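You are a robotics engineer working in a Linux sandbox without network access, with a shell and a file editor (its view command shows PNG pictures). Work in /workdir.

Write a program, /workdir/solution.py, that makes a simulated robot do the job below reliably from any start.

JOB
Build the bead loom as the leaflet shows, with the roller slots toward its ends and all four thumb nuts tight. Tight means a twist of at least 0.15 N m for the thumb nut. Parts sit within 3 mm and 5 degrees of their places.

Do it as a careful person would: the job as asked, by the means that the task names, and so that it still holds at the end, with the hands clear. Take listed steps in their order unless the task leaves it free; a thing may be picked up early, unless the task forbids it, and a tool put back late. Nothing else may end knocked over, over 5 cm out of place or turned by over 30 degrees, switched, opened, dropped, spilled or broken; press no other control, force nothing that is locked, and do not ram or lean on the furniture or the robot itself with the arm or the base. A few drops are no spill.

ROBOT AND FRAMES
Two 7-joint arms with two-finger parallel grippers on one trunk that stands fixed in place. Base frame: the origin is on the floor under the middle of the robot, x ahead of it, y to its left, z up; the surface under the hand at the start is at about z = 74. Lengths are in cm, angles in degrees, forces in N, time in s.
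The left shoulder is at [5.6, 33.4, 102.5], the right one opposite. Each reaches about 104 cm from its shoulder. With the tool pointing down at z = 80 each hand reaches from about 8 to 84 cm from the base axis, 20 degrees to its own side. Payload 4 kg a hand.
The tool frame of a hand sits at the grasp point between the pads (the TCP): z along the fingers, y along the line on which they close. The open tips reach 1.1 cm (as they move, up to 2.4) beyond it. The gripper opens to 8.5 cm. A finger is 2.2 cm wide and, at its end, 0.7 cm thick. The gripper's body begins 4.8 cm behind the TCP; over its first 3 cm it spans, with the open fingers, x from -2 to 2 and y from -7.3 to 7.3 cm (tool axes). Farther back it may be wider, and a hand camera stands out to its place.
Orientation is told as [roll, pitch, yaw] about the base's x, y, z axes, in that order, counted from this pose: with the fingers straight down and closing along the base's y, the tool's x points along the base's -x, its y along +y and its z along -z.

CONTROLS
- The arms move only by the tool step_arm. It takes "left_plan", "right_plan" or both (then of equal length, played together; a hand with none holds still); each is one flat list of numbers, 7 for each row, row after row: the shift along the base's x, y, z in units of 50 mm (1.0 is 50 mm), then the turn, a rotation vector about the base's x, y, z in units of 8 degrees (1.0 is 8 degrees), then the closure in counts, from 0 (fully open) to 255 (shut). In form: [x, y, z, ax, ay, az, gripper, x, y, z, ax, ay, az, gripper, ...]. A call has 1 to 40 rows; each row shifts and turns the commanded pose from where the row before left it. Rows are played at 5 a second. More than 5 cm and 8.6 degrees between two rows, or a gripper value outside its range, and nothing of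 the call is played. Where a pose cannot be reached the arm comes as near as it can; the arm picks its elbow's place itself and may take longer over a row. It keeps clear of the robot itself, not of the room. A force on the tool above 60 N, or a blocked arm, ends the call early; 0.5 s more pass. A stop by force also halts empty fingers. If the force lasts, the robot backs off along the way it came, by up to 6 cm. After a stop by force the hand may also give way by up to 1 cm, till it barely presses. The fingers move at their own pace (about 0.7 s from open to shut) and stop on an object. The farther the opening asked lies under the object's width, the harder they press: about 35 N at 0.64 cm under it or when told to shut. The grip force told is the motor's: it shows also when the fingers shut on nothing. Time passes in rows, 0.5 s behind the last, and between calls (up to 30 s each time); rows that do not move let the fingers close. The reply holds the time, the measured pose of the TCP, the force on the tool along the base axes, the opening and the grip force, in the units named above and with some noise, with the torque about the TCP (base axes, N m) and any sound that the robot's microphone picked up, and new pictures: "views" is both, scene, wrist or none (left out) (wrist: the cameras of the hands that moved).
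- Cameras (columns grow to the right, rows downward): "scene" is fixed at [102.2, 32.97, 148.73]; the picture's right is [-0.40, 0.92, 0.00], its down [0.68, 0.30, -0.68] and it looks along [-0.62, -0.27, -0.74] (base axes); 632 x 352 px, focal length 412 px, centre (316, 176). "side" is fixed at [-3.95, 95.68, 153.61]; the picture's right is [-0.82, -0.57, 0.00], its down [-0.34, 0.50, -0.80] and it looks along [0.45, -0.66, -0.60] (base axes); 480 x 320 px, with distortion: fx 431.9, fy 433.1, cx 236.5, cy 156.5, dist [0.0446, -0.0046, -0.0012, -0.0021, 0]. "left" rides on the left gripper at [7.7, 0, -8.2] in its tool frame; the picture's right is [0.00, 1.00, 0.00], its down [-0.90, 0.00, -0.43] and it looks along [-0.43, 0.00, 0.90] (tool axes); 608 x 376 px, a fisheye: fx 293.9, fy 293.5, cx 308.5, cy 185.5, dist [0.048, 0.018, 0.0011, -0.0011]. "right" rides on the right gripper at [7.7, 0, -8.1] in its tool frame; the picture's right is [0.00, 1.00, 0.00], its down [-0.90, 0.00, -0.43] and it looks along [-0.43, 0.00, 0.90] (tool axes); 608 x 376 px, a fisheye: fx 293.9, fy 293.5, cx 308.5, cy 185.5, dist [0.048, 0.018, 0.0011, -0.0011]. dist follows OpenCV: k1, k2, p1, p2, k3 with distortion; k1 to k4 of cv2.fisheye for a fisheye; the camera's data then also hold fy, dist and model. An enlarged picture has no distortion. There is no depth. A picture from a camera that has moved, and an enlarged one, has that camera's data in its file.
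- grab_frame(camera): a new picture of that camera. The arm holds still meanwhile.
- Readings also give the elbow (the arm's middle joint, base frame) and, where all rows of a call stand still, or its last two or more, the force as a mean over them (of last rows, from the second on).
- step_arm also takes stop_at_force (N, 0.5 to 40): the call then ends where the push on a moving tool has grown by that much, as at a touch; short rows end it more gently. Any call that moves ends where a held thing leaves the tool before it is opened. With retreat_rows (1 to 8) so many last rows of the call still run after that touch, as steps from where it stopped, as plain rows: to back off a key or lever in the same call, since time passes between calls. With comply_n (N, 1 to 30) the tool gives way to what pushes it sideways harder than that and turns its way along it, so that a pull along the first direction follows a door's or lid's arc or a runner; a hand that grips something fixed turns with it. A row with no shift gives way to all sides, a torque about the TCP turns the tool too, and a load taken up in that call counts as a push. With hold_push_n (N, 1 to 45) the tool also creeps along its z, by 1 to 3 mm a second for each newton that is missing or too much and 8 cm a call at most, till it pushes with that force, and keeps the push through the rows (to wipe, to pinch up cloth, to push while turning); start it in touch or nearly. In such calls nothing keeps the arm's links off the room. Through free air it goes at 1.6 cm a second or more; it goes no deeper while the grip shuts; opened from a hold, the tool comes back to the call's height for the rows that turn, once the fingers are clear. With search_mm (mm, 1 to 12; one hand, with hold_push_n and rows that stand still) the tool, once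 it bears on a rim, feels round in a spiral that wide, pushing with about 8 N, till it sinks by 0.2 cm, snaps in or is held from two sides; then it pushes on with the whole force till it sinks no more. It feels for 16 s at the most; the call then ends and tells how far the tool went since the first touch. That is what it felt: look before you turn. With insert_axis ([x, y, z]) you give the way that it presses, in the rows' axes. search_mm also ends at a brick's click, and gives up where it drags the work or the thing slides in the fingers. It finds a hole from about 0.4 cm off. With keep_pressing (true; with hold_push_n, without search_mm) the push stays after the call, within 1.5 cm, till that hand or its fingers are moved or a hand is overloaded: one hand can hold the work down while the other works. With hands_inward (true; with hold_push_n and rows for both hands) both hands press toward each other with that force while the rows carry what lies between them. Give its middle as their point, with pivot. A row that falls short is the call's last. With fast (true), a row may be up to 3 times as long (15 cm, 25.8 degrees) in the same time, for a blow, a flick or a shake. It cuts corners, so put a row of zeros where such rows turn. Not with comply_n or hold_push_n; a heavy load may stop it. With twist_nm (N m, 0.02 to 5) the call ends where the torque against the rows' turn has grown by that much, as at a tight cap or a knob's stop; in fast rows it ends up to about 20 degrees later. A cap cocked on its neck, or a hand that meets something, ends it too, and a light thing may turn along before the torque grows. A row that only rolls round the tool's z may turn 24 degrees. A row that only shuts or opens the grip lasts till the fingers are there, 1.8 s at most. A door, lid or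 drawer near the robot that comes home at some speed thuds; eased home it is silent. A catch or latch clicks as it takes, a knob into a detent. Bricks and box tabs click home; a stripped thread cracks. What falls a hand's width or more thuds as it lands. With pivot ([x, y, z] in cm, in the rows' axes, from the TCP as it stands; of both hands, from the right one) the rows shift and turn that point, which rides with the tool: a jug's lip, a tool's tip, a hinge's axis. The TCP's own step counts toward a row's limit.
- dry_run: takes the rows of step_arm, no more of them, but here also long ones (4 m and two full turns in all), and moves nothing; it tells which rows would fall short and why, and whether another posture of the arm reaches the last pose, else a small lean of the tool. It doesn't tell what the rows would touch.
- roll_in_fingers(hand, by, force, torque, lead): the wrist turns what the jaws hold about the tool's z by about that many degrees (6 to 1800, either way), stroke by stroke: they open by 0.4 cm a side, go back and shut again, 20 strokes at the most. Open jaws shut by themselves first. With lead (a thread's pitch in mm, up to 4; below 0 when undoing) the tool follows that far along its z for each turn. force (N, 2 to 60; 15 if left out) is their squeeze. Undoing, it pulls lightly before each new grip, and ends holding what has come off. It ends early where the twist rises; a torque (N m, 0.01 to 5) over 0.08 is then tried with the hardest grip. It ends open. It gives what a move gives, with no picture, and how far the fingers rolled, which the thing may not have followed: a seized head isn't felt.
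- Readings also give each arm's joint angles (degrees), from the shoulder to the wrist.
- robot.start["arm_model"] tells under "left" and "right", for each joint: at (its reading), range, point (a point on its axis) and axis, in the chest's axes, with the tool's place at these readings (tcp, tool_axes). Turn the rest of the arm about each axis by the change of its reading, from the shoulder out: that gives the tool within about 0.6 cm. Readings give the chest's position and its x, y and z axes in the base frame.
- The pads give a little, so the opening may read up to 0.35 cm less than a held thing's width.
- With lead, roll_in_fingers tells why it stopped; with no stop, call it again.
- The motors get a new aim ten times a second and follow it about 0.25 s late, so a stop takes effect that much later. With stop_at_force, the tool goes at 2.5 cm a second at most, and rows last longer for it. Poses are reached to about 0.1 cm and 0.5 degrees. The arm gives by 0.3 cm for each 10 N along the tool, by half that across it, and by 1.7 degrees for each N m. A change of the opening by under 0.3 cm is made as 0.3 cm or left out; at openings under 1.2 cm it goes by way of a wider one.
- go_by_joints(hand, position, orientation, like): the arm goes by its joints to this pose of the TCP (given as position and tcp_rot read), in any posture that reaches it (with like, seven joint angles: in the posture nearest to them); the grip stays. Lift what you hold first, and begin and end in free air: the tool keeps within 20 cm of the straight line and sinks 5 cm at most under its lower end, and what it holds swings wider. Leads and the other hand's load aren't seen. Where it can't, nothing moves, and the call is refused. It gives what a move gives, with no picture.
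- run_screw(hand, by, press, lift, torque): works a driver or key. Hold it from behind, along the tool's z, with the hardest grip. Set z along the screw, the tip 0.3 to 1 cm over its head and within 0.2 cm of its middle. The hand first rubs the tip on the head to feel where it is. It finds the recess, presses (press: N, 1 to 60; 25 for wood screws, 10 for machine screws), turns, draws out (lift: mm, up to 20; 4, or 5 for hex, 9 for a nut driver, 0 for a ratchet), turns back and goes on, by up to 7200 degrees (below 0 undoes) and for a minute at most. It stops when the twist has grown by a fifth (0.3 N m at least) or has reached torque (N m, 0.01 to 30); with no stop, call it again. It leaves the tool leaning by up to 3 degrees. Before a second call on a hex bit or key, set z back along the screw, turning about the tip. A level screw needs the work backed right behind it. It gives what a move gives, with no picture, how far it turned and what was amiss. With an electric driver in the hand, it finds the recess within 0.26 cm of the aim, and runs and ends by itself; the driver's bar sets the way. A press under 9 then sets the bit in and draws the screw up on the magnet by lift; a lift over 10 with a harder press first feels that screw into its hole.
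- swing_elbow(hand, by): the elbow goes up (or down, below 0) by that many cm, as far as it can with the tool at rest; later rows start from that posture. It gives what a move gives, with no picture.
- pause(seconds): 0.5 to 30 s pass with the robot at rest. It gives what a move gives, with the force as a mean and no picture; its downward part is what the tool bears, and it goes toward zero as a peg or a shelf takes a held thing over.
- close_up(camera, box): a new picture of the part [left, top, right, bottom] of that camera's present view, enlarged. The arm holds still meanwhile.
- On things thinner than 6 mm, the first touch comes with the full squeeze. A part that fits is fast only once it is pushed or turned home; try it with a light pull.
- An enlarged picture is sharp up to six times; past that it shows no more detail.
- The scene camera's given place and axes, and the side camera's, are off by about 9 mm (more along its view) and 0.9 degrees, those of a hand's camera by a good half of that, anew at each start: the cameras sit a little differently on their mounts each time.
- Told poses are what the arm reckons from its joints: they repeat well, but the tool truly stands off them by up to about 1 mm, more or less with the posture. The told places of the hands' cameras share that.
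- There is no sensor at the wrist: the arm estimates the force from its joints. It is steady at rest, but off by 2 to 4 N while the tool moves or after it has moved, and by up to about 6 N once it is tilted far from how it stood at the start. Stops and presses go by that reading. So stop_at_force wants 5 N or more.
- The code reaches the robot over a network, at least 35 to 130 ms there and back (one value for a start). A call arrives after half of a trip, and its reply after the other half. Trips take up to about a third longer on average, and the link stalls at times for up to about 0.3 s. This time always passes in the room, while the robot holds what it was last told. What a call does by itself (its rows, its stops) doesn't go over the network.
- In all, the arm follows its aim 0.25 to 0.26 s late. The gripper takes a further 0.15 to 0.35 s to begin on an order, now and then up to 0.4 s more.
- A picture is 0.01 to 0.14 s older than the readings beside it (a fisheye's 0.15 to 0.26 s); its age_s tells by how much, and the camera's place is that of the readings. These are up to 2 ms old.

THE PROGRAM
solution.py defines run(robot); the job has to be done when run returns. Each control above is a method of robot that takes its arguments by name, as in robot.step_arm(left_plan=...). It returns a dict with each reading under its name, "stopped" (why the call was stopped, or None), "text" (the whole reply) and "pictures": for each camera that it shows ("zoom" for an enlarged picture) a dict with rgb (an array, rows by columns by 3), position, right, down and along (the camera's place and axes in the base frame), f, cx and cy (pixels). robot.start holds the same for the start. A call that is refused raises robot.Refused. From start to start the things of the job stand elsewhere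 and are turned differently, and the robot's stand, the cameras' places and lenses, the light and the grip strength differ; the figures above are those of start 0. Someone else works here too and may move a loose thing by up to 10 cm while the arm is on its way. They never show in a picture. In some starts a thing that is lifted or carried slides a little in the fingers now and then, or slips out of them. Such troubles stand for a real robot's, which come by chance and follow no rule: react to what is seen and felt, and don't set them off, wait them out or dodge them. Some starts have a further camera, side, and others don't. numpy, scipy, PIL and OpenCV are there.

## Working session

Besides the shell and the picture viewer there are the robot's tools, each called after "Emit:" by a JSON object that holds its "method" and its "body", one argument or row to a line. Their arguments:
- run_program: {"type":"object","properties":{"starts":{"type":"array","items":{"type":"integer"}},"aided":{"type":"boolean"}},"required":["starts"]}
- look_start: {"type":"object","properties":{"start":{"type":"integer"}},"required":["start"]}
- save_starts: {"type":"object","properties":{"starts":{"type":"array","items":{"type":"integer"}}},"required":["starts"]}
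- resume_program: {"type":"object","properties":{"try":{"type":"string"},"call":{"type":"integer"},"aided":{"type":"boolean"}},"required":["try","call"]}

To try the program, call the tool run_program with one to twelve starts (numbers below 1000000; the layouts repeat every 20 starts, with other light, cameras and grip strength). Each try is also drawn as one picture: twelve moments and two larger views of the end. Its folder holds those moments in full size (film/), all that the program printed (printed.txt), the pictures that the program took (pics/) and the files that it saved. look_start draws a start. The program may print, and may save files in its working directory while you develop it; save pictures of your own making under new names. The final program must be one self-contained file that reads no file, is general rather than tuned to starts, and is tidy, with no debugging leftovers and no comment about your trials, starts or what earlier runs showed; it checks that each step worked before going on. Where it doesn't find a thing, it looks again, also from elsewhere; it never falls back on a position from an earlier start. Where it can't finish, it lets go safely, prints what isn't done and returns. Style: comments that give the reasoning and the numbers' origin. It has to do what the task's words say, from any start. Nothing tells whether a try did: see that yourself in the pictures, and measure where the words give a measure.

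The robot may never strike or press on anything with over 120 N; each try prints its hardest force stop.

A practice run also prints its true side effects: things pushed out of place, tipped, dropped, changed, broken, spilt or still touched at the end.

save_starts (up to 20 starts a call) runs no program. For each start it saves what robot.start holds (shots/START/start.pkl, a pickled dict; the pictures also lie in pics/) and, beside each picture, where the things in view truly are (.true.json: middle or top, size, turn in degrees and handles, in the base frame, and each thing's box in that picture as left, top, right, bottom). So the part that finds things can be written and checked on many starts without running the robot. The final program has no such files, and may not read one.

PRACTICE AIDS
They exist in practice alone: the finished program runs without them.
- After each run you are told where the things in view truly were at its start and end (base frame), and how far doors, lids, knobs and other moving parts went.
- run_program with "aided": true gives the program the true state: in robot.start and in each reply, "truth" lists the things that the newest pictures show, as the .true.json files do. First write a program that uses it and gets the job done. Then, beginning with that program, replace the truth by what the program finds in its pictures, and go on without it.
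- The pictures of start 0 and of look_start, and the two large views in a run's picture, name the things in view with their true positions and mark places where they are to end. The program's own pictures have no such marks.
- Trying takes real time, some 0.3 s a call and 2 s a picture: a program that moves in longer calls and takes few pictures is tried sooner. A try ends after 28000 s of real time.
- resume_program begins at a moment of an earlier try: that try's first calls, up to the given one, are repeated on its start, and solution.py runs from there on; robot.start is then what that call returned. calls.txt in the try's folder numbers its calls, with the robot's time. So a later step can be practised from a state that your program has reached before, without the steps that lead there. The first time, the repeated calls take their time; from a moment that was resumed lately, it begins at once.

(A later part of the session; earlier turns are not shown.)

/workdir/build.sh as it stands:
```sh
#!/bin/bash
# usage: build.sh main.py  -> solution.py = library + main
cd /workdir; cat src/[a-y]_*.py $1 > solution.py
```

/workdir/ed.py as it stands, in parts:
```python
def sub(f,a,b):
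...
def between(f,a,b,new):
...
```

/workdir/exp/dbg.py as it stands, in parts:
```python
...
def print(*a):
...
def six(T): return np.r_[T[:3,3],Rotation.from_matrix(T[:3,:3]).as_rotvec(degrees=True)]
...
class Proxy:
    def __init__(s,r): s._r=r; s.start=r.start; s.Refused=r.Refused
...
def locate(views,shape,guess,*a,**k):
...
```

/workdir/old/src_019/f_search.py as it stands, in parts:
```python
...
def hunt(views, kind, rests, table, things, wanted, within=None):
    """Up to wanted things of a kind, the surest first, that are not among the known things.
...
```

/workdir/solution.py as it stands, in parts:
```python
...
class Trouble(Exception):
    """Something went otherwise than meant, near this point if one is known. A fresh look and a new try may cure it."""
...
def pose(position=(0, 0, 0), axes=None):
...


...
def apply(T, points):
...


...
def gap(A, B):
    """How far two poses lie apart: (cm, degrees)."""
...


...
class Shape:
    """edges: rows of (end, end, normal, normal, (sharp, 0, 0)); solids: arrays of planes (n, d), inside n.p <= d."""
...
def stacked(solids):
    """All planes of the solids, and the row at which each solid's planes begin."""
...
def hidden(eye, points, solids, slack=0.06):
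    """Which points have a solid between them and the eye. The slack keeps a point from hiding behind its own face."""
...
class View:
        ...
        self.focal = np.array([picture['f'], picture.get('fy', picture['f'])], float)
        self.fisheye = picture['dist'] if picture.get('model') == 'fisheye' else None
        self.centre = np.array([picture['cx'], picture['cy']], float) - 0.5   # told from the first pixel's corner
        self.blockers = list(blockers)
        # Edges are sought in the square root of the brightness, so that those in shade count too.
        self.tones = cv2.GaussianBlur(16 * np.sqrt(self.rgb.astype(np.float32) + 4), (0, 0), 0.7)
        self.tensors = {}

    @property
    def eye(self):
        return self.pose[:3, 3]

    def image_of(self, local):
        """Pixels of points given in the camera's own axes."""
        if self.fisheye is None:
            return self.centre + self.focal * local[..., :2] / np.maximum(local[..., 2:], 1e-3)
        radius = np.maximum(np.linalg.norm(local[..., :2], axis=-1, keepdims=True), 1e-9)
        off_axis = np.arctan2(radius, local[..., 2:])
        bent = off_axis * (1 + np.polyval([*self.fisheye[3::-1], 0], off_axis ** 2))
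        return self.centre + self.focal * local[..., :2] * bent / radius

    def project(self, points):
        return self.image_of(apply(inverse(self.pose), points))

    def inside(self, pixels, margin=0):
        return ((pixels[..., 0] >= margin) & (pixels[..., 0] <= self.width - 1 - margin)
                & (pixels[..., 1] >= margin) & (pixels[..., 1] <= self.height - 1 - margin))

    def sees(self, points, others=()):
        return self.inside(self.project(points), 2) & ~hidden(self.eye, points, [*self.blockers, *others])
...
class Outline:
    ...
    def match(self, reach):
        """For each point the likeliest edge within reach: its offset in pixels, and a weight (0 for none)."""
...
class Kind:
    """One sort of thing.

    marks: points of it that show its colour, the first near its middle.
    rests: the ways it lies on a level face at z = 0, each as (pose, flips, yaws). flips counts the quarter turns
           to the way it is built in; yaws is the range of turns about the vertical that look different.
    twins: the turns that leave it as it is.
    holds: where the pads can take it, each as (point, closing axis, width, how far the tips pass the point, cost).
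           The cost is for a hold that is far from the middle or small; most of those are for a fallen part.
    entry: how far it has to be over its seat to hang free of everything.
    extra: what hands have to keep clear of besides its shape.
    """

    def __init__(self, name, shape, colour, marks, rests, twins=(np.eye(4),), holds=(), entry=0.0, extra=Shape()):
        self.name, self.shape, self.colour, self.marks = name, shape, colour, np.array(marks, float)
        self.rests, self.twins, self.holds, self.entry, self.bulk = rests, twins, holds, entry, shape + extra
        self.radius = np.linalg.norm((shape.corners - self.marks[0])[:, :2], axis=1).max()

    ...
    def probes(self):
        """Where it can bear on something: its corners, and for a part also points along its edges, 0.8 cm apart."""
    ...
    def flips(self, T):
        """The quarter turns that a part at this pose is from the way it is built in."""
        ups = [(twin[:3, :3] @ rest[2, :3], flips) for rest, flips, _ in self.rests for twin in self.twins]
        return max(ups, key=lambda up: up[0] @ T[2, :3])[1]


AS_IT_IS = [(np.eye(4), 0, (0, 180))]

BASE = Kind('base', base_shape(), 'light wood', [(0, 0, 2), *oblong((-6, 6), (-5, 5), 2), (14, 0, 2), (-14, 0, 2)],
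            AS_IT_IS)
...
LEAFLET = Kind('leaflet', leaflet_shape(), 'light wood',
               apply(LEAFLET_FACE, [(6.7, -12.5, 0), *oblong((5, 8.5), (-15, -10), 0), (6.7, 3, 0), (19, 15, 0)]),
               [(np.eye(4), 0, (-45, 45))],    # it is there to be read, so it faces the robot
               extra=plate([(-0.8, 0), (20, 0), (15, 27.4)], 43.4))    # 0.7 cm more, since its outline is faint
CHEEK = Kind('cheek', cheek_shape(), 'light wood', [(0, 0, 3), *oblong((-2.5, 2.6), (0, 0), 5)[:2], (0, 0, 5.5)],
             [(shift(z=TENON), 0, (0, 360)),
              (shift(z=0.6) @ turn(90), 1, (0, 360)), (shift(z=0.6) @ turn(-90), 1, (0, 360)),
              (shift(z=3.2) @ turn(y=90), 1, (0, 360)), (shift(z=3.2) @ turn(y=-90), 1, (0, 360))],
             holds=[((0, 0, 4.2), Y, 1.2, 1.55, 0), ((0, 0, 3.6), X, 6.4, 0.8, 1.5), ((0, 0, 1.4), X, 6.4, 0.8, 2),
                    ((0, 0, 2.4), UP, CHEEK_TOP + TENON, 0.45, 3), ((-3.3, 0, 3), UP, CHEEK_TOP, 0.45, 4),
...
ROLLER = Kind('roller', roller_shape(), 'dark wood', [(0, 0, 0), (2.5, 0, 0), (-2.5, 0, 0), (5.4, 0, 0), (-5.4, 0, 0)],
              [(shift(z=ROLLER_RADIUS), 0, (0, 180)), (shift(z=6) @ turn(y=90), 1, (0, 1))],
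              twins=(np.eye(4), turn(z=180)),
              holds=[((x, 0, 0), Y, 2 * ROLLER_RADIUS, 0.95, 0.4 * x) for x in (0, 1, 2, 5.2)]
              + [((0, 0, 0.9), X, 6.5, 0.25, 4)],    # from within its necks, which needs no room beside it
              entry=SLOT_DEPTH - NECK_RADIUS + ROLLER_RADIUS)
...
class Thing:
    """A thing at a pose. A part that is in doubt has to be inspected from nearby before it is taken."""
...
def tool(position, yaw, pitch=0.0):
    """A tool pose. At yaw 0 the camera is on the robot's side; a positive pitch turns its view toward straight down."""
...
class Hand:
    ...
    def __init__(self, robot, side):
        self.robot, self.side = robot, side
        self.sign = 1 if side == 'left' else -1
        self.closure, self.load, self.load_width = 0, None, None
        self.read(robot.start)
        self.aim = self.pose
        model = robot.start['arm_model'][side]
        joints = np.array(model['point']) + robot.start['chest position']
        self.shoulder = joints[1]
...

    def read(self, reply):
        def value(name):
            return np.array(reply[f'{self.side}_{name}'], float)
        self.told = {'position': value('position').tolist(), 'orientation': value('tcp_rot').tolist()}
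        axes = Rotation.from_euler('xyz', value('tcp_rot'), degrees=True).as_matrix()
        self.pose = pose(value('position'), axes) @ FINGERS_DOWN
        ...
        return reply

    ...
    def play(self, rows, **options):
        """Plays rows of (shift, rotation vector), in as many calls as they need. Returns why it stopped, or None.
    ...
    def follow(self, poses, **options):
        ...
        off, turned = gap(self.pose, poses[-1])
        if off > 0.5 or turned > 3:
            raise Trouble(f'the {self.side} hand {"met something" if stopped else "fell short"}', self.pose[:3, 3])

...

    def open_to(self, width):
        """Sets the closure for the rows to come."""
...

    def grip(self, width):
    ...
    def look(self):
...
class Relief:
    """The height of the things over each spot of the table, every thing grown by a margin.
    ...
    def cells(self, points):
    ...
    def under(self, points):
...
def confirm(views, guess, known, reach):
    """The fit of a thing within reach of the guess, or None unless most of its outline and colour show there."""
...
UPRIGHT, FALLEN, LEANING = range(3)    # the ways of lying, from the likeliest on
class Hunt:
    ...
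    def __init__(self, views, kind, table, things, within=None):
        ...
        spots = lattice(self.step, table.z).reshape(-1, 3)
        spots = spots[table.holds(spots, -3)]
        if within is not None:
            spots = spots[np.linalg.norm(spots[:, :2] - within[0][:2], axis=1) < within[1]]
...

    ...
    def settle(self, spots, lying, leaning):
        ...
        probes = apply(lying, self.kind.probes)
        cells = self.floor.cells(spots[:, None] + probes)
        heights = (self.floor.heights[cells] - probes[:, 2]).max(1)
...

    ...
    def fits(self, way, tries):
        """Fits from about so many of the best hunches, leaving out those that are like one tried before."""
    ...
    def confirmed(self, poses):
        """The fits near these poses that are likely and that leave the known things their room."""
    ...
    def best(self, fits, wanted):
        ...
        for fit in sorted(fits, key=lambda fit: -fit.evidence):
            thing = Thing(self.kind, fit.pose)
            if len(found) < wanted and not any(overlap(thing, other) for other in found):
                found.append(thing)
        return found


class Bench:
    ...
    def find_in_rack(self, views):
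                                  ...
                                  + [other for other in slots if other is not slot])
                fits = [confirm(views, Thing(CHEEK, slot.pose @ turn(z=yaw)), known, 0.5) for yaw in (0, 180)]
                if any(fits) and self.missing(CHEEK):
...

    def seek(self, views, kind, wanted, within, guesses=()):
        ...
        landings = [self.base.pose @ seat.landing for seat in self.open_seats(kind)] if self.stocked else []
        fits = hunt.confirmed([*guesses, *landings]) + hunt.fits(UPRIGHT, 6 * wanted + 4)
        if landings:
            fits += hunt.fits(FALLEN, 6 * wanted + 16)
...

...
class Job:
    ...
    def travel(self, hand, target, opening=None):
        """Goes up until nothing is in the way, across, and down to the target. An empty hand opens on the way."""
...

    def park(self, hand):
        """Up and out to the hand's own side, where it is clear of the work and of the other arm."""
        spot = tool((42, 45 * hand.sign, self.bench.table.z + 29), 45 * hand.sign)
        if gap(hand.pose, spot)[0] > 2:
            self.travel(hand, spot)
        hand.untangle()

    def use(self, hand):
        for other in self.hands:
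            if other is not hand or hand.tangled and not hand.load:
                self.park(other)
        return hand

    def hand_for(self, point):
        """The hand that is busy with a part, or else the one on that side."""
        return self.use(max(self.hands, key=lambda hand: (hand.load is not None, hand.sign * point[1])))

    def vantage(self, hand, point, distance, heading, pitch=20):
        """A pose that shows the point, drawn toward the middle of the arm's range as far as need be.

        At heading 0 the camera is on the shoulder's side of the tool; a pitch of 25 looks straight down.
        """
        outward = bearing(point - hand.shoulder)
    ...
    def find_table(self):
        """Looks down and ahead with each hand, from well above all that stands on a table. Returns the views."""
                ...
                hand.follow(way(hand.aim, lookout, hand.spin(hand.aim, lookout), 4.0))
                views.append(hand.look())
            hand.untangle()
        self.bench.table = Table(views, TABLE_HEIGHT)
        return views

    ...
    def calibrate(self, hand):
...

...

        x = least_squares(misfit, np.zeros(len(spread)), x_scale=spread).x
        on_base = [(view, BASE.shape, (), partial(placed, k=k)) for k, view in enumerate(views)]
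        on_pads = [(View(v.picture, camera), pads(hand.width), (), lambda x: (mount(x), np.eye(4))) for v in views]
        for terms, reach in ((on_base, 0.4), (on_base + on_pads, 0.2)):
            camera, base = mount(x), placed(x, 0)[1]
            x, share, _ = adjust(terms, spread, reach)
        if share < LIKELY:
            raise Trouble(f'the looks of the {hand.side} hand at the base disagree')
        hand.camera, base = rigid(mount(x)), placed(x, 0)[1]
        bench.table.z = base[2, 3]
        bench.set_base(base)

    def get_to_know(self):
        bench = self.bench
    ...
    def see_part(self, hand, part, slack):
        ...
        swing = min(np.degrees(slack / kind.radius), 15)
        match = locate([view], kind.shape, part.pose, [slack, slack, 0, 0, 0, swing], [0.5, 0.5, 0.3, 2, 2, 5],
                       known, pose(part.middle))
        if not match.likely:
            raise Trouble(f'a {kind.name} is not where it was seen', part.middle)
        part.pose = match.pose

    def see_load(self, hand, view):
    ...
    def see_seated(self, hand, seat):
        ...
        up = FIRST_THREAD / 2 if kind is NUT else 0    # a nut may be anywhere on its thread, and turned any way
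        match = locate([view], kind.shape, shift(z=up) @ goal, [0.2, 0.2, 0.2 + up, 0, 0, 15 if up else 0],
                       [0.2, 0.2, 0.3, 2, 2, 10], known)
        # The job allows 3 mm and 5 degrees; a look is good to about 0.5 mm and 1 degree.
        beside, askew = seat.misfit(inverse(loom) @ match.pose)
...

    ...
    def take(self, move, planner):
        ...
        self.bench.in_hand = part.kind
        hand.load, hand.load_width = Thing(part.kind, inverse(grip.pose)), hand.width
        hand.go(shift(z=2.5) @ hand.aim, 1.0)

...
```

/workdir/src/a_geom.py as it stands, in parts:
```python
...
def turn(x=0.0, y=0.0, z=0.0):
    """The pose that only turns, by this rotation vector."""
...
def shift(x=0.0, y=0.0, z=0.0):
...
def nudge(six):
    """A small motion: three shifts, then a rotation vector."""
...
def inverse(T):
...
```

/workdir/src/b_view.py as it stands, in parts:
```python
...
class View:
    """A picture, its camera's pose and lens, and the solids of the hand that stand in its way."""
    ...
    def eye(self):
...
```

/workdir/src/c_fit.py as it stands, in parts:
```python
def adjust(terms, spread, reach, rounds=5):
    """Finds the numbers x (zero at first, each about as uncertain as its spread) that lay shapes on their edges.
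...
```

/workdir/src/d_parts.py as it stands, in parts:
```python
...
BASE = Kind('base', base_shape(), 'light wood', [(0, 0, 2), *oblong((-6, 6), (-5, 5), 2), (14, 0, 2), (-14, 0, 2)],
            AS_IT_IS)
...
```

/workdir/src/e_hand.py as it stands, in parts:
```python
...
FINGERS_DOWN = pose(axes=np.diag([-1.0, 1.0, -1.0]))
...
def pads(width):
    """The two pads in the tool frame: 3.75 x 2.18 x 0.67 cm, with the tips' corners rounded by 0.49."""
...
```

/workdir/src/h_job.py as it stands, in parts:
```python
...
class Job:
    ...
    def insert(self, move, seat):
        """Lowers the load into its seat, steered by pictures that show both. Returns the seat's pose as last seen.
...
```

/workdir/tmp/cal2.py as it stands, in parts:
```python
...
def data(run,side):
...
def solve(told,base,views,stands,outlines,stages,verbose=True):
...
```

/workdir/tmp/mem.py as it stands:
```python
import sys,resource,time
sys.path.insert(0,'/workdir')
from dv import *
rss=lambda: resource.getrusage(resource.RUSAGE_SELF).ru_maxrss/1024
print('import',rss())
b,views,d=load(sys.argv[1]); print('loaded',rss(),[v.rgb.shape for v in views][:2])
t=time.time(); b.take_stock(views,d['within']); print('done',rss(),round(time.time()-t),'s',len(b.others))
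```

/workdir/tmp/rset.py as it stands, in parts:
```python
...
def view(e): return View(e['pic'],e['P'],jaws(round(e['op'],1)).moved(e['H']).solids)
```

```bash
cd /workdir && cat > tmp/cal5.py <<'E'
import sys
sys.path.insert(0,'/workdir/tmp'); sys.path.insert(0,'/workdir')
from cal2 import *
def joint(camera,base,views,stands,method):
    spread = np.array([0.6] * 6 + [1, 1, 1, 2] + [0.04, 0.04, 0.04, 0.08, 0.08, 0.08] * len(views))
    def mount(x): return camera @ nudge(x[:6])
    def placed(x, k): return stands[k] @ nudge(x[10 + 6 * k:16 + 6 * k]) @ mount(x), base @ nudge([*x[6:9], 0, 0, x[9]])
    x=np.zeros(len(spread)); P=pads(8.53)
    on_base = [(view, BASE.shape, (), partial(placed, k=k)) for k, view in enumerate(views)]
    on_pads = [(View(v.picture, camera), P, (), lambda x: (mount(x), np.eye(4))) for v in views]
    if method[0]=='L':
        slip=locate([t[0] for t in on_pads],P,np.eye(4),[0,0,.6,0,0,2],[.1,.1,.3,.2,.2,1]).pose
        camera=inverse(slip)@camera; base=base@FINGERS_DOWN@inverse(slip)@FINGERS_DOWN; method=method[1:]
    for reach in method:
        camera, base = mount(x), placed(x, 0)[1]
        x, share, outs = adjust(on_base+on_pads, spread, reach)
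    return mount(x),placed(x,0)[1],share
M=((.2,),(.4,.2),(.2,.2),('L',.3),('L',.2))
for run in sys.argv[1:]:
  for side in('left','right'):
    D=data(run,side); c,b,outs=solve(*D,((0,.4),(1,.2)),False); c0,b0,_=solve(*D,((0,.4),),False)
    print(run,side,'base-only off',six(c0@inverse(c)))
    res={m:[] for m in M}
    for dz,dy in((.15,-1),(-.15,1),(.3,0),(-.3,0),(.3,1.5),(-.3,-1.5),(0,1.5),(.45,-.5)):
        G=shift(z=dz)@turn(z=dy)
        for m in M:
            c1,b1,sh=joint(G@c,b@FINGERS_DOWN@G@FINGERS_DOWN,D[2],D[3],m); e=six(c1@inverse(c))
            res[m].append('.' if abs(e[2])<.04 and abs(e[5])<.15 else f'({e[2]:.2f},{e[5]:.1f})')
    for m in M: print('   ',m,*res[m],flush=True)
E
(timeout 560 python3 tmp/cal5.py 030_start65 030_start60 030_start62 > tmp/a.txt &  timeout 560 python3 tmp/cal5.py 027_start46 030_start73 030_start75 > tmp/b.txt; wait); cat tmp/a.txt tmp/b.txt
```

```text
030_start65 left base-only off [-0.04 -0.1   0.16 -0.13  0.05 -0.17]
    (0.2,) (0.12,-0.8) . (0.17,-0.1) (-0.23,0.0) (0.22,0.6) (-0.22,-0.6) . (0.45,-0.1)
    (0.4, 0.2) . . (0.17,-0.2) . (0.17,-0.1) . . (0.32,-0.3)
    (0.2, 0.2) . . (0.17,-0.1) (-0.07,-0.7) (0.17,-0.1) (-0.07,-0.7) . (0.46,-0.0)
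    ('L', 0.3) . . . . . . . .
    ('L', 0.2) . . . . . . . .
030_start65 right base-only off [ 0.01  0.01 -0.09  0.03 -0.02 -0.06]
    (0.2,) (0.07,-0.8) . (0.16,0.1) (-0.19,-0.0) (0.16,0.1) (-0.18,-0.3) . (0.38,-0.1)
    (0.4, 0.2) . . (0.16,0.1) . (0.16,0.1) . . (0.16,0.1)
    (0.2, 0.2) . . (0.16,0.1) . (0.16,0.1) . . (0.21,-0.5)
    ('L', 0.3) . . . . . . . .
    ('L', 0.2) . . . . . . . .
030_start60 left base-only off [-0.    0.08  0.06  0.12 -0.02  0.02]
    (0.2,) . . (0.18,0.1) (-0.24,-0.1) (0.18,0.2) (-0.19,-0.2) . (0.37,-0.2)
    (0.4, 0.2) . . . . . . . (0.16,0.3)
    (0.2, 0.2) . . (0.16,0.3) . (0.15,0.4) . . (0.28,-0.1)
    ('L', 0.3) . . . . . . . .
    ('L', 0.2) . . . . . . . .
030_start60 right base-only off [-0.   -0.04  0.09 -0.01 -0.03 -0.19]
    (0.2,) (0.14,-0.0) . (0.25,0.1) (-0.30,-0.0) (0.19,0.7) (-0.14,-1.2) . (0.36,-0.0)
    (0.4, 0.2) . . (0.14,0.0) . (0.14,0.0) . . (0.14,-0.0)
    (0.2, 0.2) (0.14,-0.0) . (0.14,0.0) (-0.30,-0.0) (0.14,0.0) . . (0.26,-0.0)
    ('L', 0.3) . . . . . . . .
    ('L', 0.2) . . . . . . . .
030_start62 left base-only off [-0.04  0.06 -0.1   0.07  0.08  0.18]
    (0.2,) (0.10,-0.6) . (0.16,0.1) (-0.29,0.1) (0.19,1.0) (-0.24,-0.4) . (0.42,-0.1)
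    (0.4, 0.2) . . (0.12,-0.1) . (0.13,0.2) . . (0.38,-0.3)
    (0.2, 0.2) . . (0.15,0.1) (-0.28,0.2) (0.14,0.3) (-0.18,-0.3) . (0.41,-0.2)
    ('L', 0.3) . . . . . . . .
    ('L', 0.2) . . . . . . . .
030_start62 right base-only off [-0.02 -0.06 -0.14 -0.11  0.05  0.07]
    (0.2,) (0.16,0.0) . (0.16,0.0) (-0.31,-0.0) (0.16,0.1) (-0.28,-0.2) . (0.42,-0.0)
    (0.4, 0.2) . . (0.16,0.1) . (0.16,0.1) . . (0.16,0.0)
    (0.2, 0.2) (0.16,0.1) . (0.16,0.1) (-0.31,-0.0) (0.16,0.1) (-0.27,-0.1) . (0.38,0.0)
    ('L', 0.3) . . . . . . . .
    ('L', 0.2) . . . . . . . .
027_start46 left base-only off [ 0.11  0.03 -0.11 -0.07 -0.22  0.5 ]
    (0.2,) (0.13,0.6) . (0.30,0.5) (-0.41,0.4) (0.24,1.3) (-0.40,0.1) (0.13,0.6) (0.33,-0.1)
    (0.4, 0.2) (0.13,0.6) (0.13,0.6) (0.13,0.6) (-0.45,0.9) (0.13,0.6) (-0.42,0.4) (0.13,0.6) (0.30,0.5)
    (0.2, 0.2) (0.13,0.6) (0.13,0.6) (0.30,0.5) (-0.45,0.9) (0.17,1.1) (-0.45,0.9) (0.13,0.6) (0.30,0.5)
    ('L', 0.3) (0.13,0.6) (0.13,0.6) (0.13,0.6) (0.13,0.6) (0.13,0.6) (0.13,0.6) (0.13,0.6) (0.13,0.6)
    ('L', 0.2) (0.13,0.6) (0.13,0.6) (0.13,0.6) (0.13,0.6) (0.13,0.6) (0.13,0.6) (0.13,0.6) (0.13,0.6)
027_start46 right base-only off [-0.07 -0.04 -0.06  0.04  0.13 -0.5 ]
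    (0.2,) . . (0.18,-0.1) (-0.33,-0.0) (0.18,0.0) (-0.25,-0.6) . (0.41,-0.2)
    (0.4, 0.2) . . . . . . . (0.18,-0.1)
    (0.2, 0.2) . . (0.08,-0.7) (-0.35,0.0) (0.09,-0.7) (-0.05,-0.6) . (0.36,-0.0)
    ('L', 0.3) . . . . . . . .
    ('L', 0.2) . . . . . . . .
030_start73 left base-only off [-0.12 -0.03  0.09 -0.03  0.21 -0.22]
    (0.2,) (0.02,-0.2) . (0.18,-0.1) (-0.21,0.2) (0.18,-0.1) (-0.22,-0.2) . (0.40,-0.0)
    (0.4, 0.2) . . . . . . . (0.18,-0.1)
    (0.2, 0.2) . . (0.18,-0.1) . (0.18,-0.1) . . (0.30,-0.1)
    ('L', 0.3) . . . . . . . .
    ('L', 0.2) . . . . . . . .
030_start73 right base-only off [-0.02 -0.01 -0.09 -0.02  0.02 -0.  ]
    (0.2,) . . (0.19,0.0) . (0.19,0.1) . . (0.32,0.2)
    (0.4, 0.2) . . . . . . . (0.09,0.9)
    (0.2, 0.2) . . (0.09,0.9) . (0.05,0.5) . . (0.19,0.0)
    ('L', 0.3) . . . . . . . .
    ('L', 0.2) . . . . . . . .
030_start75 left base-only off [ 0.   -0.03  0.01  0.02  0.   -0.36]
    (0.2,) . (-0.19,-0.0) (0.23,-0.0) (-0.19,-0.1) (0.15,0.0) (-0.19,-0.1) (-0.10,1.0) (0.54,-0.2)
    (0.4, 0.2) (-0.19,-0.1) (-0.19,-0.1) (-0.08,0.9) (-0.19,-0.1) (-0.10,1.0) (-0.19,-0.1) (-0.19,-0.1) (0.53,-0.1)
    (0.2, 0.2) (-0.08,0.9) (-0.19,-0.1) (0.15,-0.1) (-0.19,-0.1) . (-0.19,-0.1) (-0.19,-0.0) (0.53,-0.1)
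    ('L', 0.3) (-0.19,-0.1) (-0.19,-0.1) (-0.19,-0.1) (-0.19,-0.1) (-0.19,-0.1) (-0.19,-0.1) (-0.19,-0.1) (-0.19,-0.1)
    ('L', 0.2) (-0.19,-0.1) (-0.19,-0.1) (-0.19,-0.1) (-0.19,-0.1) (-0.19,-0.1) (-0.19,-0.1) (-0.19,-0.1) (-0.19,-0.1)
030_start75 right base-only off [-0.05  0.04 -0.09  0.05  0.12  0.12]
    (0.2,) (0.18,-0.0) . (0.18,-0.0) . (0.18,0.0) . . (0.32,-0.1)
    (0.4, 0.2) . . (0.18,-0.0) . (0.18,-0.0) . . (0.18,-0.0)
    (0.2, 0.2) (0.18,-0.0) . (0.18,-0.0) . (0.18,-0.0) . . (0.18,-0.0)
    ('L', 0.3) . . . . . . . .
    ('L', 0.2) . . . . . . . .
```

```bash
cd /workdir && cat src/a_geom.py | sed -n 1,227p; cat ed.py
```

```text
"""Builds the bead loom: four cheeks with their slots outward, two rollers, two combs, four thumb nuts.

Everything is found with the hands' cameras, by laying the edges of measured shapes on the pictures. The cameras are
first calibrated on the loom's base. Each part is then steered into its seat by pictures that show part and seat
together, is let down by touch, and is looked at once more where it sits. The nuts are run down in strokes of the
wrist until the twist rises. Whatever goes otherwise than meant raises Trouble; the robot then looks round, finds the
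part however it lies, sets it down and takes it anew if it has to be turned, and goes on.
"""
from contextlib import suppress
from functools import cached_property, lru_cache, partial
from itertools import product

import cv2
import numpy as np
from scipy.optimize import least_squares, linear_sum_assignment
from scipy.spatial.transform import Rotation

X, Y, UP = np.eye(3)


class Trouble(Exception):
    """Something went otherwise than meant, near this point if one is known. A fresh look and a new try may cure it."""

    def __init__(self, what, near=None):
        super().__init__(what)
        self.near = near


# ---------------------------------------------------------------------------
# Poses: 4 x 4 matrices, lengths in cm, angles in degrees
# ---------------------------------------------------------------------------

def pose(position=(0, 0, 0), axes=None):
    T = np.eye(4)
    T[:3, 3] = position
    if axes is not None:
        T[:3, :3] = axes
    return T


def turn(x=0.0, y=0.0, z=0.0):
    """The pose that only turns, by this rotation vector."""
    return pose(axes=cv2.Rodrigues(np.radians([float(x), float(y), float(z)]))[0])


def shift(x=0.0, y=0.0, z=0.0):
    return pose((x, y, z))


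def nudge(six):
    """A small motion: three shifts, then a rotation vector."""
    return shift(*six[:3]) @ turn(*six[3:6])


def inverse(T):
    return np.linalg.inv(T)


def rigid(T):
    """The pose with its axes squared up again, so that rounding errors don't pile up along a chain of fits."""
    return pose(T[:3, 3], Rotation.from_matrix(T[:3, :3]).as_matrix())


def apply(T, points):
    return np.asarray(points, float) @ T[:3, :3].T + T[:3, 3]


def turn_between(A, B):
    """The rotation vector, in base axes, that takes A's axes to B's."""
    return Rotation.from_matrix(B[:3, :3] @ A[:3, :3].T).as_rotvec(degrees=True)


def gap(A, B):
    """How far two poses lie apart: (cm, degrees)."""
    return norm(A[:3, 3] - B[:3, 3]), norm(turn_between(A, B))


def norm(v):
    return float(np.linalg.norm(v))


def unit(v):
    return v / np.maximum(np.linalg.norm(v, axis=-1, keepdims=True), 1e-12)


def bearing(v):
    return np.degrees(np.arctan2(v[..., 1], v[..., 0]))


def wrap(degrees):
    return (degrees + 180.0) % 360.0 - 180.0


def angle(a, b):
    """The angle between unit vectors."""
    return np.degrees(np.arccos(np.clip((a * b).sum(-1), -1, 1)))


# ---------------------------------------------------------------------------
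# Shapes: the edges that a camera can see, and convex solids that hide them
# ---------------------------------------------------------------------------

class Shape:
    """edges: rows of (end, end, normal, normal, (sharp, 0, 0)); solids: arrays of planes (n, d), inside n.p <= d."""

    def __init__(self, edges=(), solids=(), corners=()):
        self.edges = np.array(edges, float).reshape(-1, 5, 3)
        self.solids = list(solids)
        self.corners = np.array(corners, float).reshape(-1, 3)

    def __add__(self, other):
        return Shape(np.vstack([self.edges, other.edges]), self.solids + other.solids,
                     np.vstack([self.corners, other.corners]))

    def moved(self, T):
        edges = self.edges.copy()
        edges[:, :2] = apply(T, edges[:, :2])
        edges[:, 2:4] = edges[:, 2:4] @ T[:3, :3].T
        solids = []
        for planes in self.solids:
            n = planes[:, :3] @ T[:3, :3].T
            solids.append(np.c_[n, planes[:, 3] + n @ T[:3, 3]])
        return Shape(edges, solids, apply(T, self.corners))

    def contains(self, points, margin=0.0):
        """Which points lie in one of the solids, or within the margin of it."""
        return np.any([(points @ s[:, :3].T - s[:, 3]).max(1) < margin for s in self.solids], axis=0)

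    def only_edges(self):
        return Shape(self.edges)

    def only_solids(self):
        return Shape((), self.solids, self.corners)


def loft(rings, smooth=False):
    """A body through outlines of equally many corners, each counter-clockwise about the way they are stacked.

    Its solid is right only if it is convex. Smooth sides show just where they form the silhouette.
    """
    rings = np.array(rings, float)
    axis = unit(rings[-1].mean(0) - rings[0].mean(0))
    ahead = np.roll(rings, -1, 1)
    sides = unit(np.cross(ahead[:-1] - rings[:-1], rings[1:] - rings[:-1]))
    caps = np.broadcast_to(axis, rings[0].shape)
    faces = [-caps, *sides, caps]
    edges = []
    for k in range(len(rings)):
        for i in range(rings.shape[1]):
            edges.append([rings[k, i], ahead[k, i], faces[k][i], faces[k + 1][i], (1, 0, 0)])
            if k < len(sides):
                edges.append([rings[k, i], rings[k + 1, i], sides[k, i - 1], sides[k, i], (not smooth, 0, 0)])
    normals = np.vstack([sides.reshape(-1, 3), -axis, axis])
    through = np.vstack([rings[:-1].reshape(-1, 3), rings[0, 0], rings[-1, 0]])
    return Shape(edges, [np.c_[normals, (normals * through).sum(1)]], rings.reshape(-1, 3))


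def box(x, y, z):
    """A block over three (from, to) spans."""
    return loft([oblong(x, y, h) for h in z])


def lathe(profile, sides=32):
    """A round or many-sided body about z, from (radius, height) pairs."""
    a = np.arange(sides) * 2 * np.pi / sides
    return loft([np.c_[r * np.cos(a), r * np.sin(a), np.full(sides, h)] for r, h in profile], smooth=True)


def plate(outline, thickness):
    """A plate about y = 0 from a counter-clockwise outline in (x, z)."""
    return loft([[(x, y, z) for x, z in outline] for y in (thickness / 2, -thickness / 2)])


def rim(points, normal=UP):
    """The edge of a hole in a face, or of a picture on it."""
    points = np.array(points, float)
    return Shape([[a, b, normal, normal, (1, 0, 0)] for a, b in zip(points, np.roll(points, -1, 0))])


def oblong(x, y, z):
    return [(x[0], y[0], z), (x[1], y[0], z), (x[1], y[1], z), (x[0], y[1], z)]


def circle(x, y, z, radius, sides=20):
    a = np.arange(sides) * 2 * np.pi / sides
    return np.c_[x + radius * np.cos(a), y + radius * np.sin(a), np.full(sides, z)]


def stacked(solids):
    """All planes of the solids, and the row at which each solid's planes begin."""
    return np.concatenate(solids), np.cumsum([0] + [len(s) for s in solids[:-1]])


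def hidden(eye, points, solids, slack=0.06):
    """Which points have a solid between them and the eye. The slack keeps a point from hiding behind its own face."""
    if len(solids) and len(points):
        # Most solids drop out at once: the eye and the points' whole bounding box lie outside one of their faces.
        (planes, firsts), low, high = stacked(solids), points.min(0), points.max(0)
        nearest = (planes[:, :3] @ (low + high) - np.abs(planes[:, :3]) @ (high - low)) / 2
        aside = np.logical_or.reduceat(np.minimum(nearest, planes[:, :3] @ eye) > planes[:, 3] - 0.004, firsts)
        solids = [solids[i] for i in np.flatnonzero(~aside)]
    if not len(solids) or not len(points):
        return np.zeros(len(points), bool)
    (planes, firsts), ray = stacked(solids), points - eye
    rate = ray @ planes[:, :3].T
    rate[np.abs(rate) < 1e-9] = 1e-9
    t = (planes[:, 3] - 0.004 - planes[:, :3] @ eye) / rate
    enter = np.maximum.reduceat(np.where(rate < 0, t, 0), firsts, axis=1)
    leave = np.minimum.reduceat(np.where(rate > 0, t, 1), firsts, axis=1)
    return ((enter < leave) & (enter < 1 - slack / np.linalg.norm(ray, axis=1, keepdims=True))).any(1)


def edge_points(shape, eye, spacing):
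    """Points along the shape's edges that it doesn't hide from the eye itself, and the edges' directions there."""
    a, b, n1, n2, flags = shape.edges.transpose(1, 0, 2)
    sight = unit(eye - (a + b) / 2)
    f1, f2 = (n1 * sight).sum(1), (n2 * sight).sum(1)
    shown = np.where(flags[:, 0] > 0, np.maximum(f1, f2) > 0.02, f1 * f2 < 0)
    a, b = a[shown], b[shown]
    length = np.linalg.norm(b - a, axis=1)
    marks = np.arange(spacing / 2, length.sum(), spacing)
    ends = np.cumsum(length)
    which = np.searchsorted(ends, marks)
    along = (b - a)[which] / length[which, None]
    points = b[which] - along * (ends[which] - marks)[:, None]
    seen = ~hidden(eye, points, shape.solids)
    return points[seen], along[seen]
def sub(f,a,b):
    f='/workdir/src/'+[x for x in __import__('os').listdir('/workdir/src') if x.startswith(f+'_')][0] if len(f)==1 else f
    s=open(f).read(); assert s.count(a)==1,(f,s.count(a),a); open(f,'w').write(s.replace(a,b))
def between(f,a,b,new):
    import glob
    p=glob.glob(f'/workdir/src/{f}_*.py')[0] if len(f)==1 else f; s=open(p).read(); assert s.count(a)==1,(a,s.count(a)); i=s.index(a); j=s.index(b,i+1) if b else len(s); open(p,'w').write(s[:i]+new+s[j:])
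```

```bash
cd /workdir && cp -r src old/src_030 && cat > tmp/e40.py <<'E'
from ed import *
# memory
sub('a','''    (planes, firsts), ray = stacked(solids), points - eye
''','''    if len(points) > 1000:    # by halves, which keeps the arrays small
        return np.concatenate([hidden(eye, half, solids, slack) for half in np.array_split(points, 2)])
    (planes, firsts), ray = stacked(solids), points - eye
''')
sub('f','cells = self.floor.cells(spots[:, None] + probes)','cells = self.floor.cells(spots[:, None, :2] + probes[:, :2])')

# look-alike poses
sub('d','''    twins: the turns that leave it as it is.
''','''    twins: the turns that leave it as it is.
    doubles: the turns after which it merely looks much the same, so that a fit has to try each.
''')
sub('d','''    def __init__(self, name, shape, colour, marks, rests, twins=(np.eye(4),), holds=(), entry=0.0, extra=Shape()):
        self.name, self.shape, self.colour, self.marks = name, shape, colour, np.array(marks, float)
        self.rests, self.twins, self.holds, self.entry, self.bulk = rests, twins, holds, entry, shape + extra
''','''    def __init__(self, name, shape, colour, marks, rests, twins=(np.eye(4),), doubles=(np.eye(4),), holds=(),
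                 entry=0.0, extra=Shape()):
        self.name, self.shape, self.colour, self.marks = name, shape, colour, np.array(marks, float)
        self.rests, self.twins, self.doubles, self.holds = rests, twins, doubles, holds
        self.entry, self.bulk = entry, shape + extra
''')
sub('d','''        return max(ups, key=lambda up: up[0] @ T[2, :3])[1]
''','''        return max(ups, key=lambda up: up[0] @ T[2, :3])[1]

    def locate(self, view, guess, *search):
        """The best fit round the guess and round its doubles."""
        return max((locate([view], self.shape, guess @ T, *search) for T in self.doubles), key=lambda fit: fit.share)
''')
sub('d','''             holds=[((0, 0, 4.2), Y, 1.2, 1.55, 0),''','''             doubles=(np.eye(4), turn(z=180)),    # the wrong way round, two thirds of its edges still fit
             holds=[((0, 0, 4.2), Y, 1.2, 1.55, 0),''')
sub('f','''                fits = [confirm(views, Thing(CHEEK, slot.pose @ turn(z=yaw)), known, 0.5) for yaw in (0, 180)]''',
'''                fits = [confirm(views, Thing(CHEEK, slot.pose @ T), known, 0.5) for T in CHEEK.doubles]''')
sub('f','''        fits = hunt.confirmed([*guesses, *landings]) + hunt.fits(UPRIGHT, 6 * wanted + 4)
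''','''        fits = hunt.confirmed([T @ double for T in (*guesses, *landings) for double in kind.doubles])
        fits += hunt.fits(UPRIGHT, 6 * wanted + 4)
''')
sub('h','''        match = locate([view], kind.shape, part.pose, [slack, slack, 0, 0, 0, swing], [0.5, 0.5, 0.3, 2, 2, 5],
                       known, pose(part.middle))
        if not match.likely:
            raise Trouble(f'a {kind.name} is not where it was seen', part.middle)
        part.pose = match.pose
''','''        match = kind.locate(view, part.pose, [slack, slack, 0, 0, 0, swing], [0.5, 0.5, 0.3, 2, 2, 5],
                            known, pose(part.middle))
        if not match.likely:
            raise Trouble(f'a {kind.name} is not where it was seen', part.middle)
        part.pose, turned = match.pose, gap(part.pose, match.pose)[1]
        if turned > 90:
            raise Trouble(f'a {kind.name} faces the other way than it seemed to')
''')
sub('h','''        match = locate([view], kind.shape, shift(z=up) @ goal, [0.2, 0.2, 0.2 + up, 0, 0, 15 if up else 0],
                       [0.2, 0.2, 0.3, 2, 2, 10], known)
''','''        match = kind.locate(view, shift(z=up) @ goal, [0.2, 0.2, 0.2 + up, 0, 0, 15 if up else 0],
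                            [0.2, 0.2, 0.3, 2, 2, 10], known)
''')

# the roller's roll, and the load's place between the pads
sub('f','''            thing = Thing(self.kind, fit.pose)
            if len(found)''','''            thing = Thing(self.kind, fit.pose)
            if self.kind is ROLLER:    # how it is rolled doesn't show; its grips are told for one whose y is level
                thing.pose = fit.pose @ turn(np.degrees(np.arctan2(-fit.pose[2, 1], fit.pose[2, 2])))
            if len(found)''')
sub('h','''        hand.load, hand.load_width = Thing(part.kind, inverse(grip.pose)), hand.width
''','''        aside = apply(inverse(grip.pose), grip.point)[1]    # the pads have drawn the part to their middle
        hand.load, hand.load_width = Thing(part.kind, shift(y=-aside) @ inverse(grip.pose)), hand.width
''')

# nothing lies on the leaflet
sub('f','''        spots = spots[table.holds(spots, -3)]
''','''        # Nothing stays on the leaflet's slope, but its pictures look like parts.
        slope = Relief(0, [thing for thing in things if thing.kind is LEAFLET])
        spots = spots[table.holds(spots, -3) & (slope.under(spots) < table.z + 3)]
''')

# calibration
sub('h','''        x = least_squares(misfit, np.zeros(len(spread)), x_scale=spread).x
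        on_base = [(view, BASE.shape, (), partial(placed, k=k)) for k, view in enumerate(views)]
        on_pads = [(View(v.picture, camera), pads(hand.width), (), lambda x: (mount(x), np.eye(4))) for v in views]
        for terms, reach in ((on_base, 0.4), (on_base + on_pads, 0.2)):
            camera, base = mount(x), placed(x, 0)[1]
            x, share, _ = adjust(terms, spread, reach)
''','''        x = least_squares(misfit, np.zeros(len(spread)), x_scale=spread).x
        camera, base = mount(x), placed(x, 0)[1]
        on_base = [(view, BASE.shape, (), partial(placed, k=k)) for k, view in enumerate(views)]
        x = adjust(on_base, spread, 0.4)[0]

        # A camera that is slid along the tool or turned about it shows just what a base raised or turned as much
        # would. The pads tell the two apart. Their edges lie close together, so a plain fit could take the wrong ones.
        tips, near_views = pads(hand.width), [View(view.picture, mount(x)) for view in views]
        back = inverse(locate(near_views, tips, np.eye(4), [0, 0, 0.6, 0, 0, 2], [0.1, 0.1, 0.3, 0.2, 0.2, 1]).pose)
        camera, base = back @ mount(x), placed(x, 0)[1] @ FINGERS_DOWN @ back @ FINGERS_DOWN
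        on_pads = [(view, tips, (), lambda x: (mount(x), np.eye(4))) for view in near_views]
        x, share, _ = adjust(on_base + on_pads, spread, 0.2)
''')

# postures
sub('e','''        self.closure, self.load, self.load_width = 0, None, None
''','''        self.closure, self.load, self.load_width, self.stuck = 0, None, None, False
''')
sub('e','''        self.told = {'position': value('position').tolist(), 'orientation': value('tcp_rot').tolist()}
''','')
sub('e','''        if off > 0.5 or turned > 3:
            raise''','''        self.stuck = not stopped and (off > 0.5 or turned > 3)
        if off > 0.5 or turned > 3:
            self.aim = self.pose
            raise''')
between('e','''    @property
    def tangled''','''    def open_to''','''    @property
    def tangled(self):
        """Shoulder and wrist each have a second posture, with joint 1 or 5 a half turn round, that soon meets a stop."""
        return self.stuck or np.abs(self.joints[[0, 4]]).max() > 100

    def untangle(self, T):
        """Goes to T by the joints, into the posture with the elbow up and the wrist bent down. This is for free air."""
        angles = Rotation.from_matrix((T @ FINGERS_DOWN)[:3, :3]).as_euler('xyz', degrees=True)
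        with suppress(self.robot.Refused):
            self.read(self.robot.go_by_joints(hand=self.side, position=T[:3, 3].tolist(), orientation=angles.tolist(),
                                              like=[0, 30, 0, 90, 0, 70, 0]))
        self.aim, self.stuck = self.pose, False

''')
between('h','''    def park(self, hand):''','''    def hand_for''','''    def park(self, hand):
        """Up and out to the hand's own side, where it is clear of the work and of the other arm."""
        spot = tool((42, 45 * hand.sign, self.bench.table.z + 29), 45 * hand.sign)
        try:
            if gap(hand.pose, spot)[0] > 2:
                self.travel(hand, spot)
        except Trouble:
            if not hand.stuck:
                raise
            # By its joints the hand may stray and sink by 5 cm, so it first rises that far over the leaflet's top.
            spot = shift(z=5) @ spot
            hand.play([np.r_[0, 0, (spot[2, 3] - hand.aim[2, 3]) / 10, 0, 0, 0]] * 10)
        if hand.tangled:
            hand.untangle(spot)

    def use(self, hand):
        for other in self.hands:
            if other is not hand or hand.tangled:
                self.park(other)
        return hand

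''')
sub('h','''                views.append(hand.look())
            hand.untangle()
''','''                views.append(hand.look())
            if hand.tangled:
                hand.untangle(hand.aim)
''')
E
PYTHONPATH=. python3 tmp/e40.py && cat > exp/t_flip.py <<'E'


def main(robot):
    job=Job(robot); job.find_table(); L,R=job.hands
    def rot(p,a): return pose(p,Rotation.from_euler('xyz',a,degrees=True).as_matrix())@FINGERS_DOWN
    def st(w,h): builtins.print(w,h.side,h.pose[:3,3].round(),h.joints.round(),h.tangled)
    for h,m in((R,1),(L,-1)):
        job.use(h); job.park(h); st('parked',h)
        def flip():
            job.travel(h,rot((59,-25*m,92),(16*m,-44,-14*m))); st('back',h)
            T=rot((35,10*m,92),(0,45,150 if m==1 else 30)) if m==1 else rot((35,-10,92),(0,45,-150))
            try: job.travel(h,T)
            except Trouble as e: builtins.print(e)
            st('flipped',h)
        flip(); job.park(h); st('after park',h)
        flip()
        try:
            job.travel(h,tool((37,9*m,92),60*m)); job.travel(h,tool((42,8*m,92),140*m)); st('wound',h)
        except Trouble as e: builtins.print(e)
        job.park(h); st('after park 2',h); job.park(h); st('after park 3',h)
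        job.travel(h,tool((50,0,92),0)); st('works',h)
        # by joints from afar
        job.travel(h,tool((65,10*m,108),170*m)); h.untangle(tool((42,45*h.sign,108),45*h.sign)); st('from afar',h)
E
./build.sh "exp/dbg.py exp/t_flip.py" && python3 -m py_compile solution.py && awk 'length>120' src/*.py; python3 tmp/mem.py runs/030_start61/stock0045.pkl
```

```text
        """Shoulder and wrist each have a second posture, with joint 1 or 5 a half turn round, that soon meets a stop."""
import 91.53515625
loaded 125.375 [(376, 608, 3), (376, 608, 3)]
done 351.42578125 38 s 15
```

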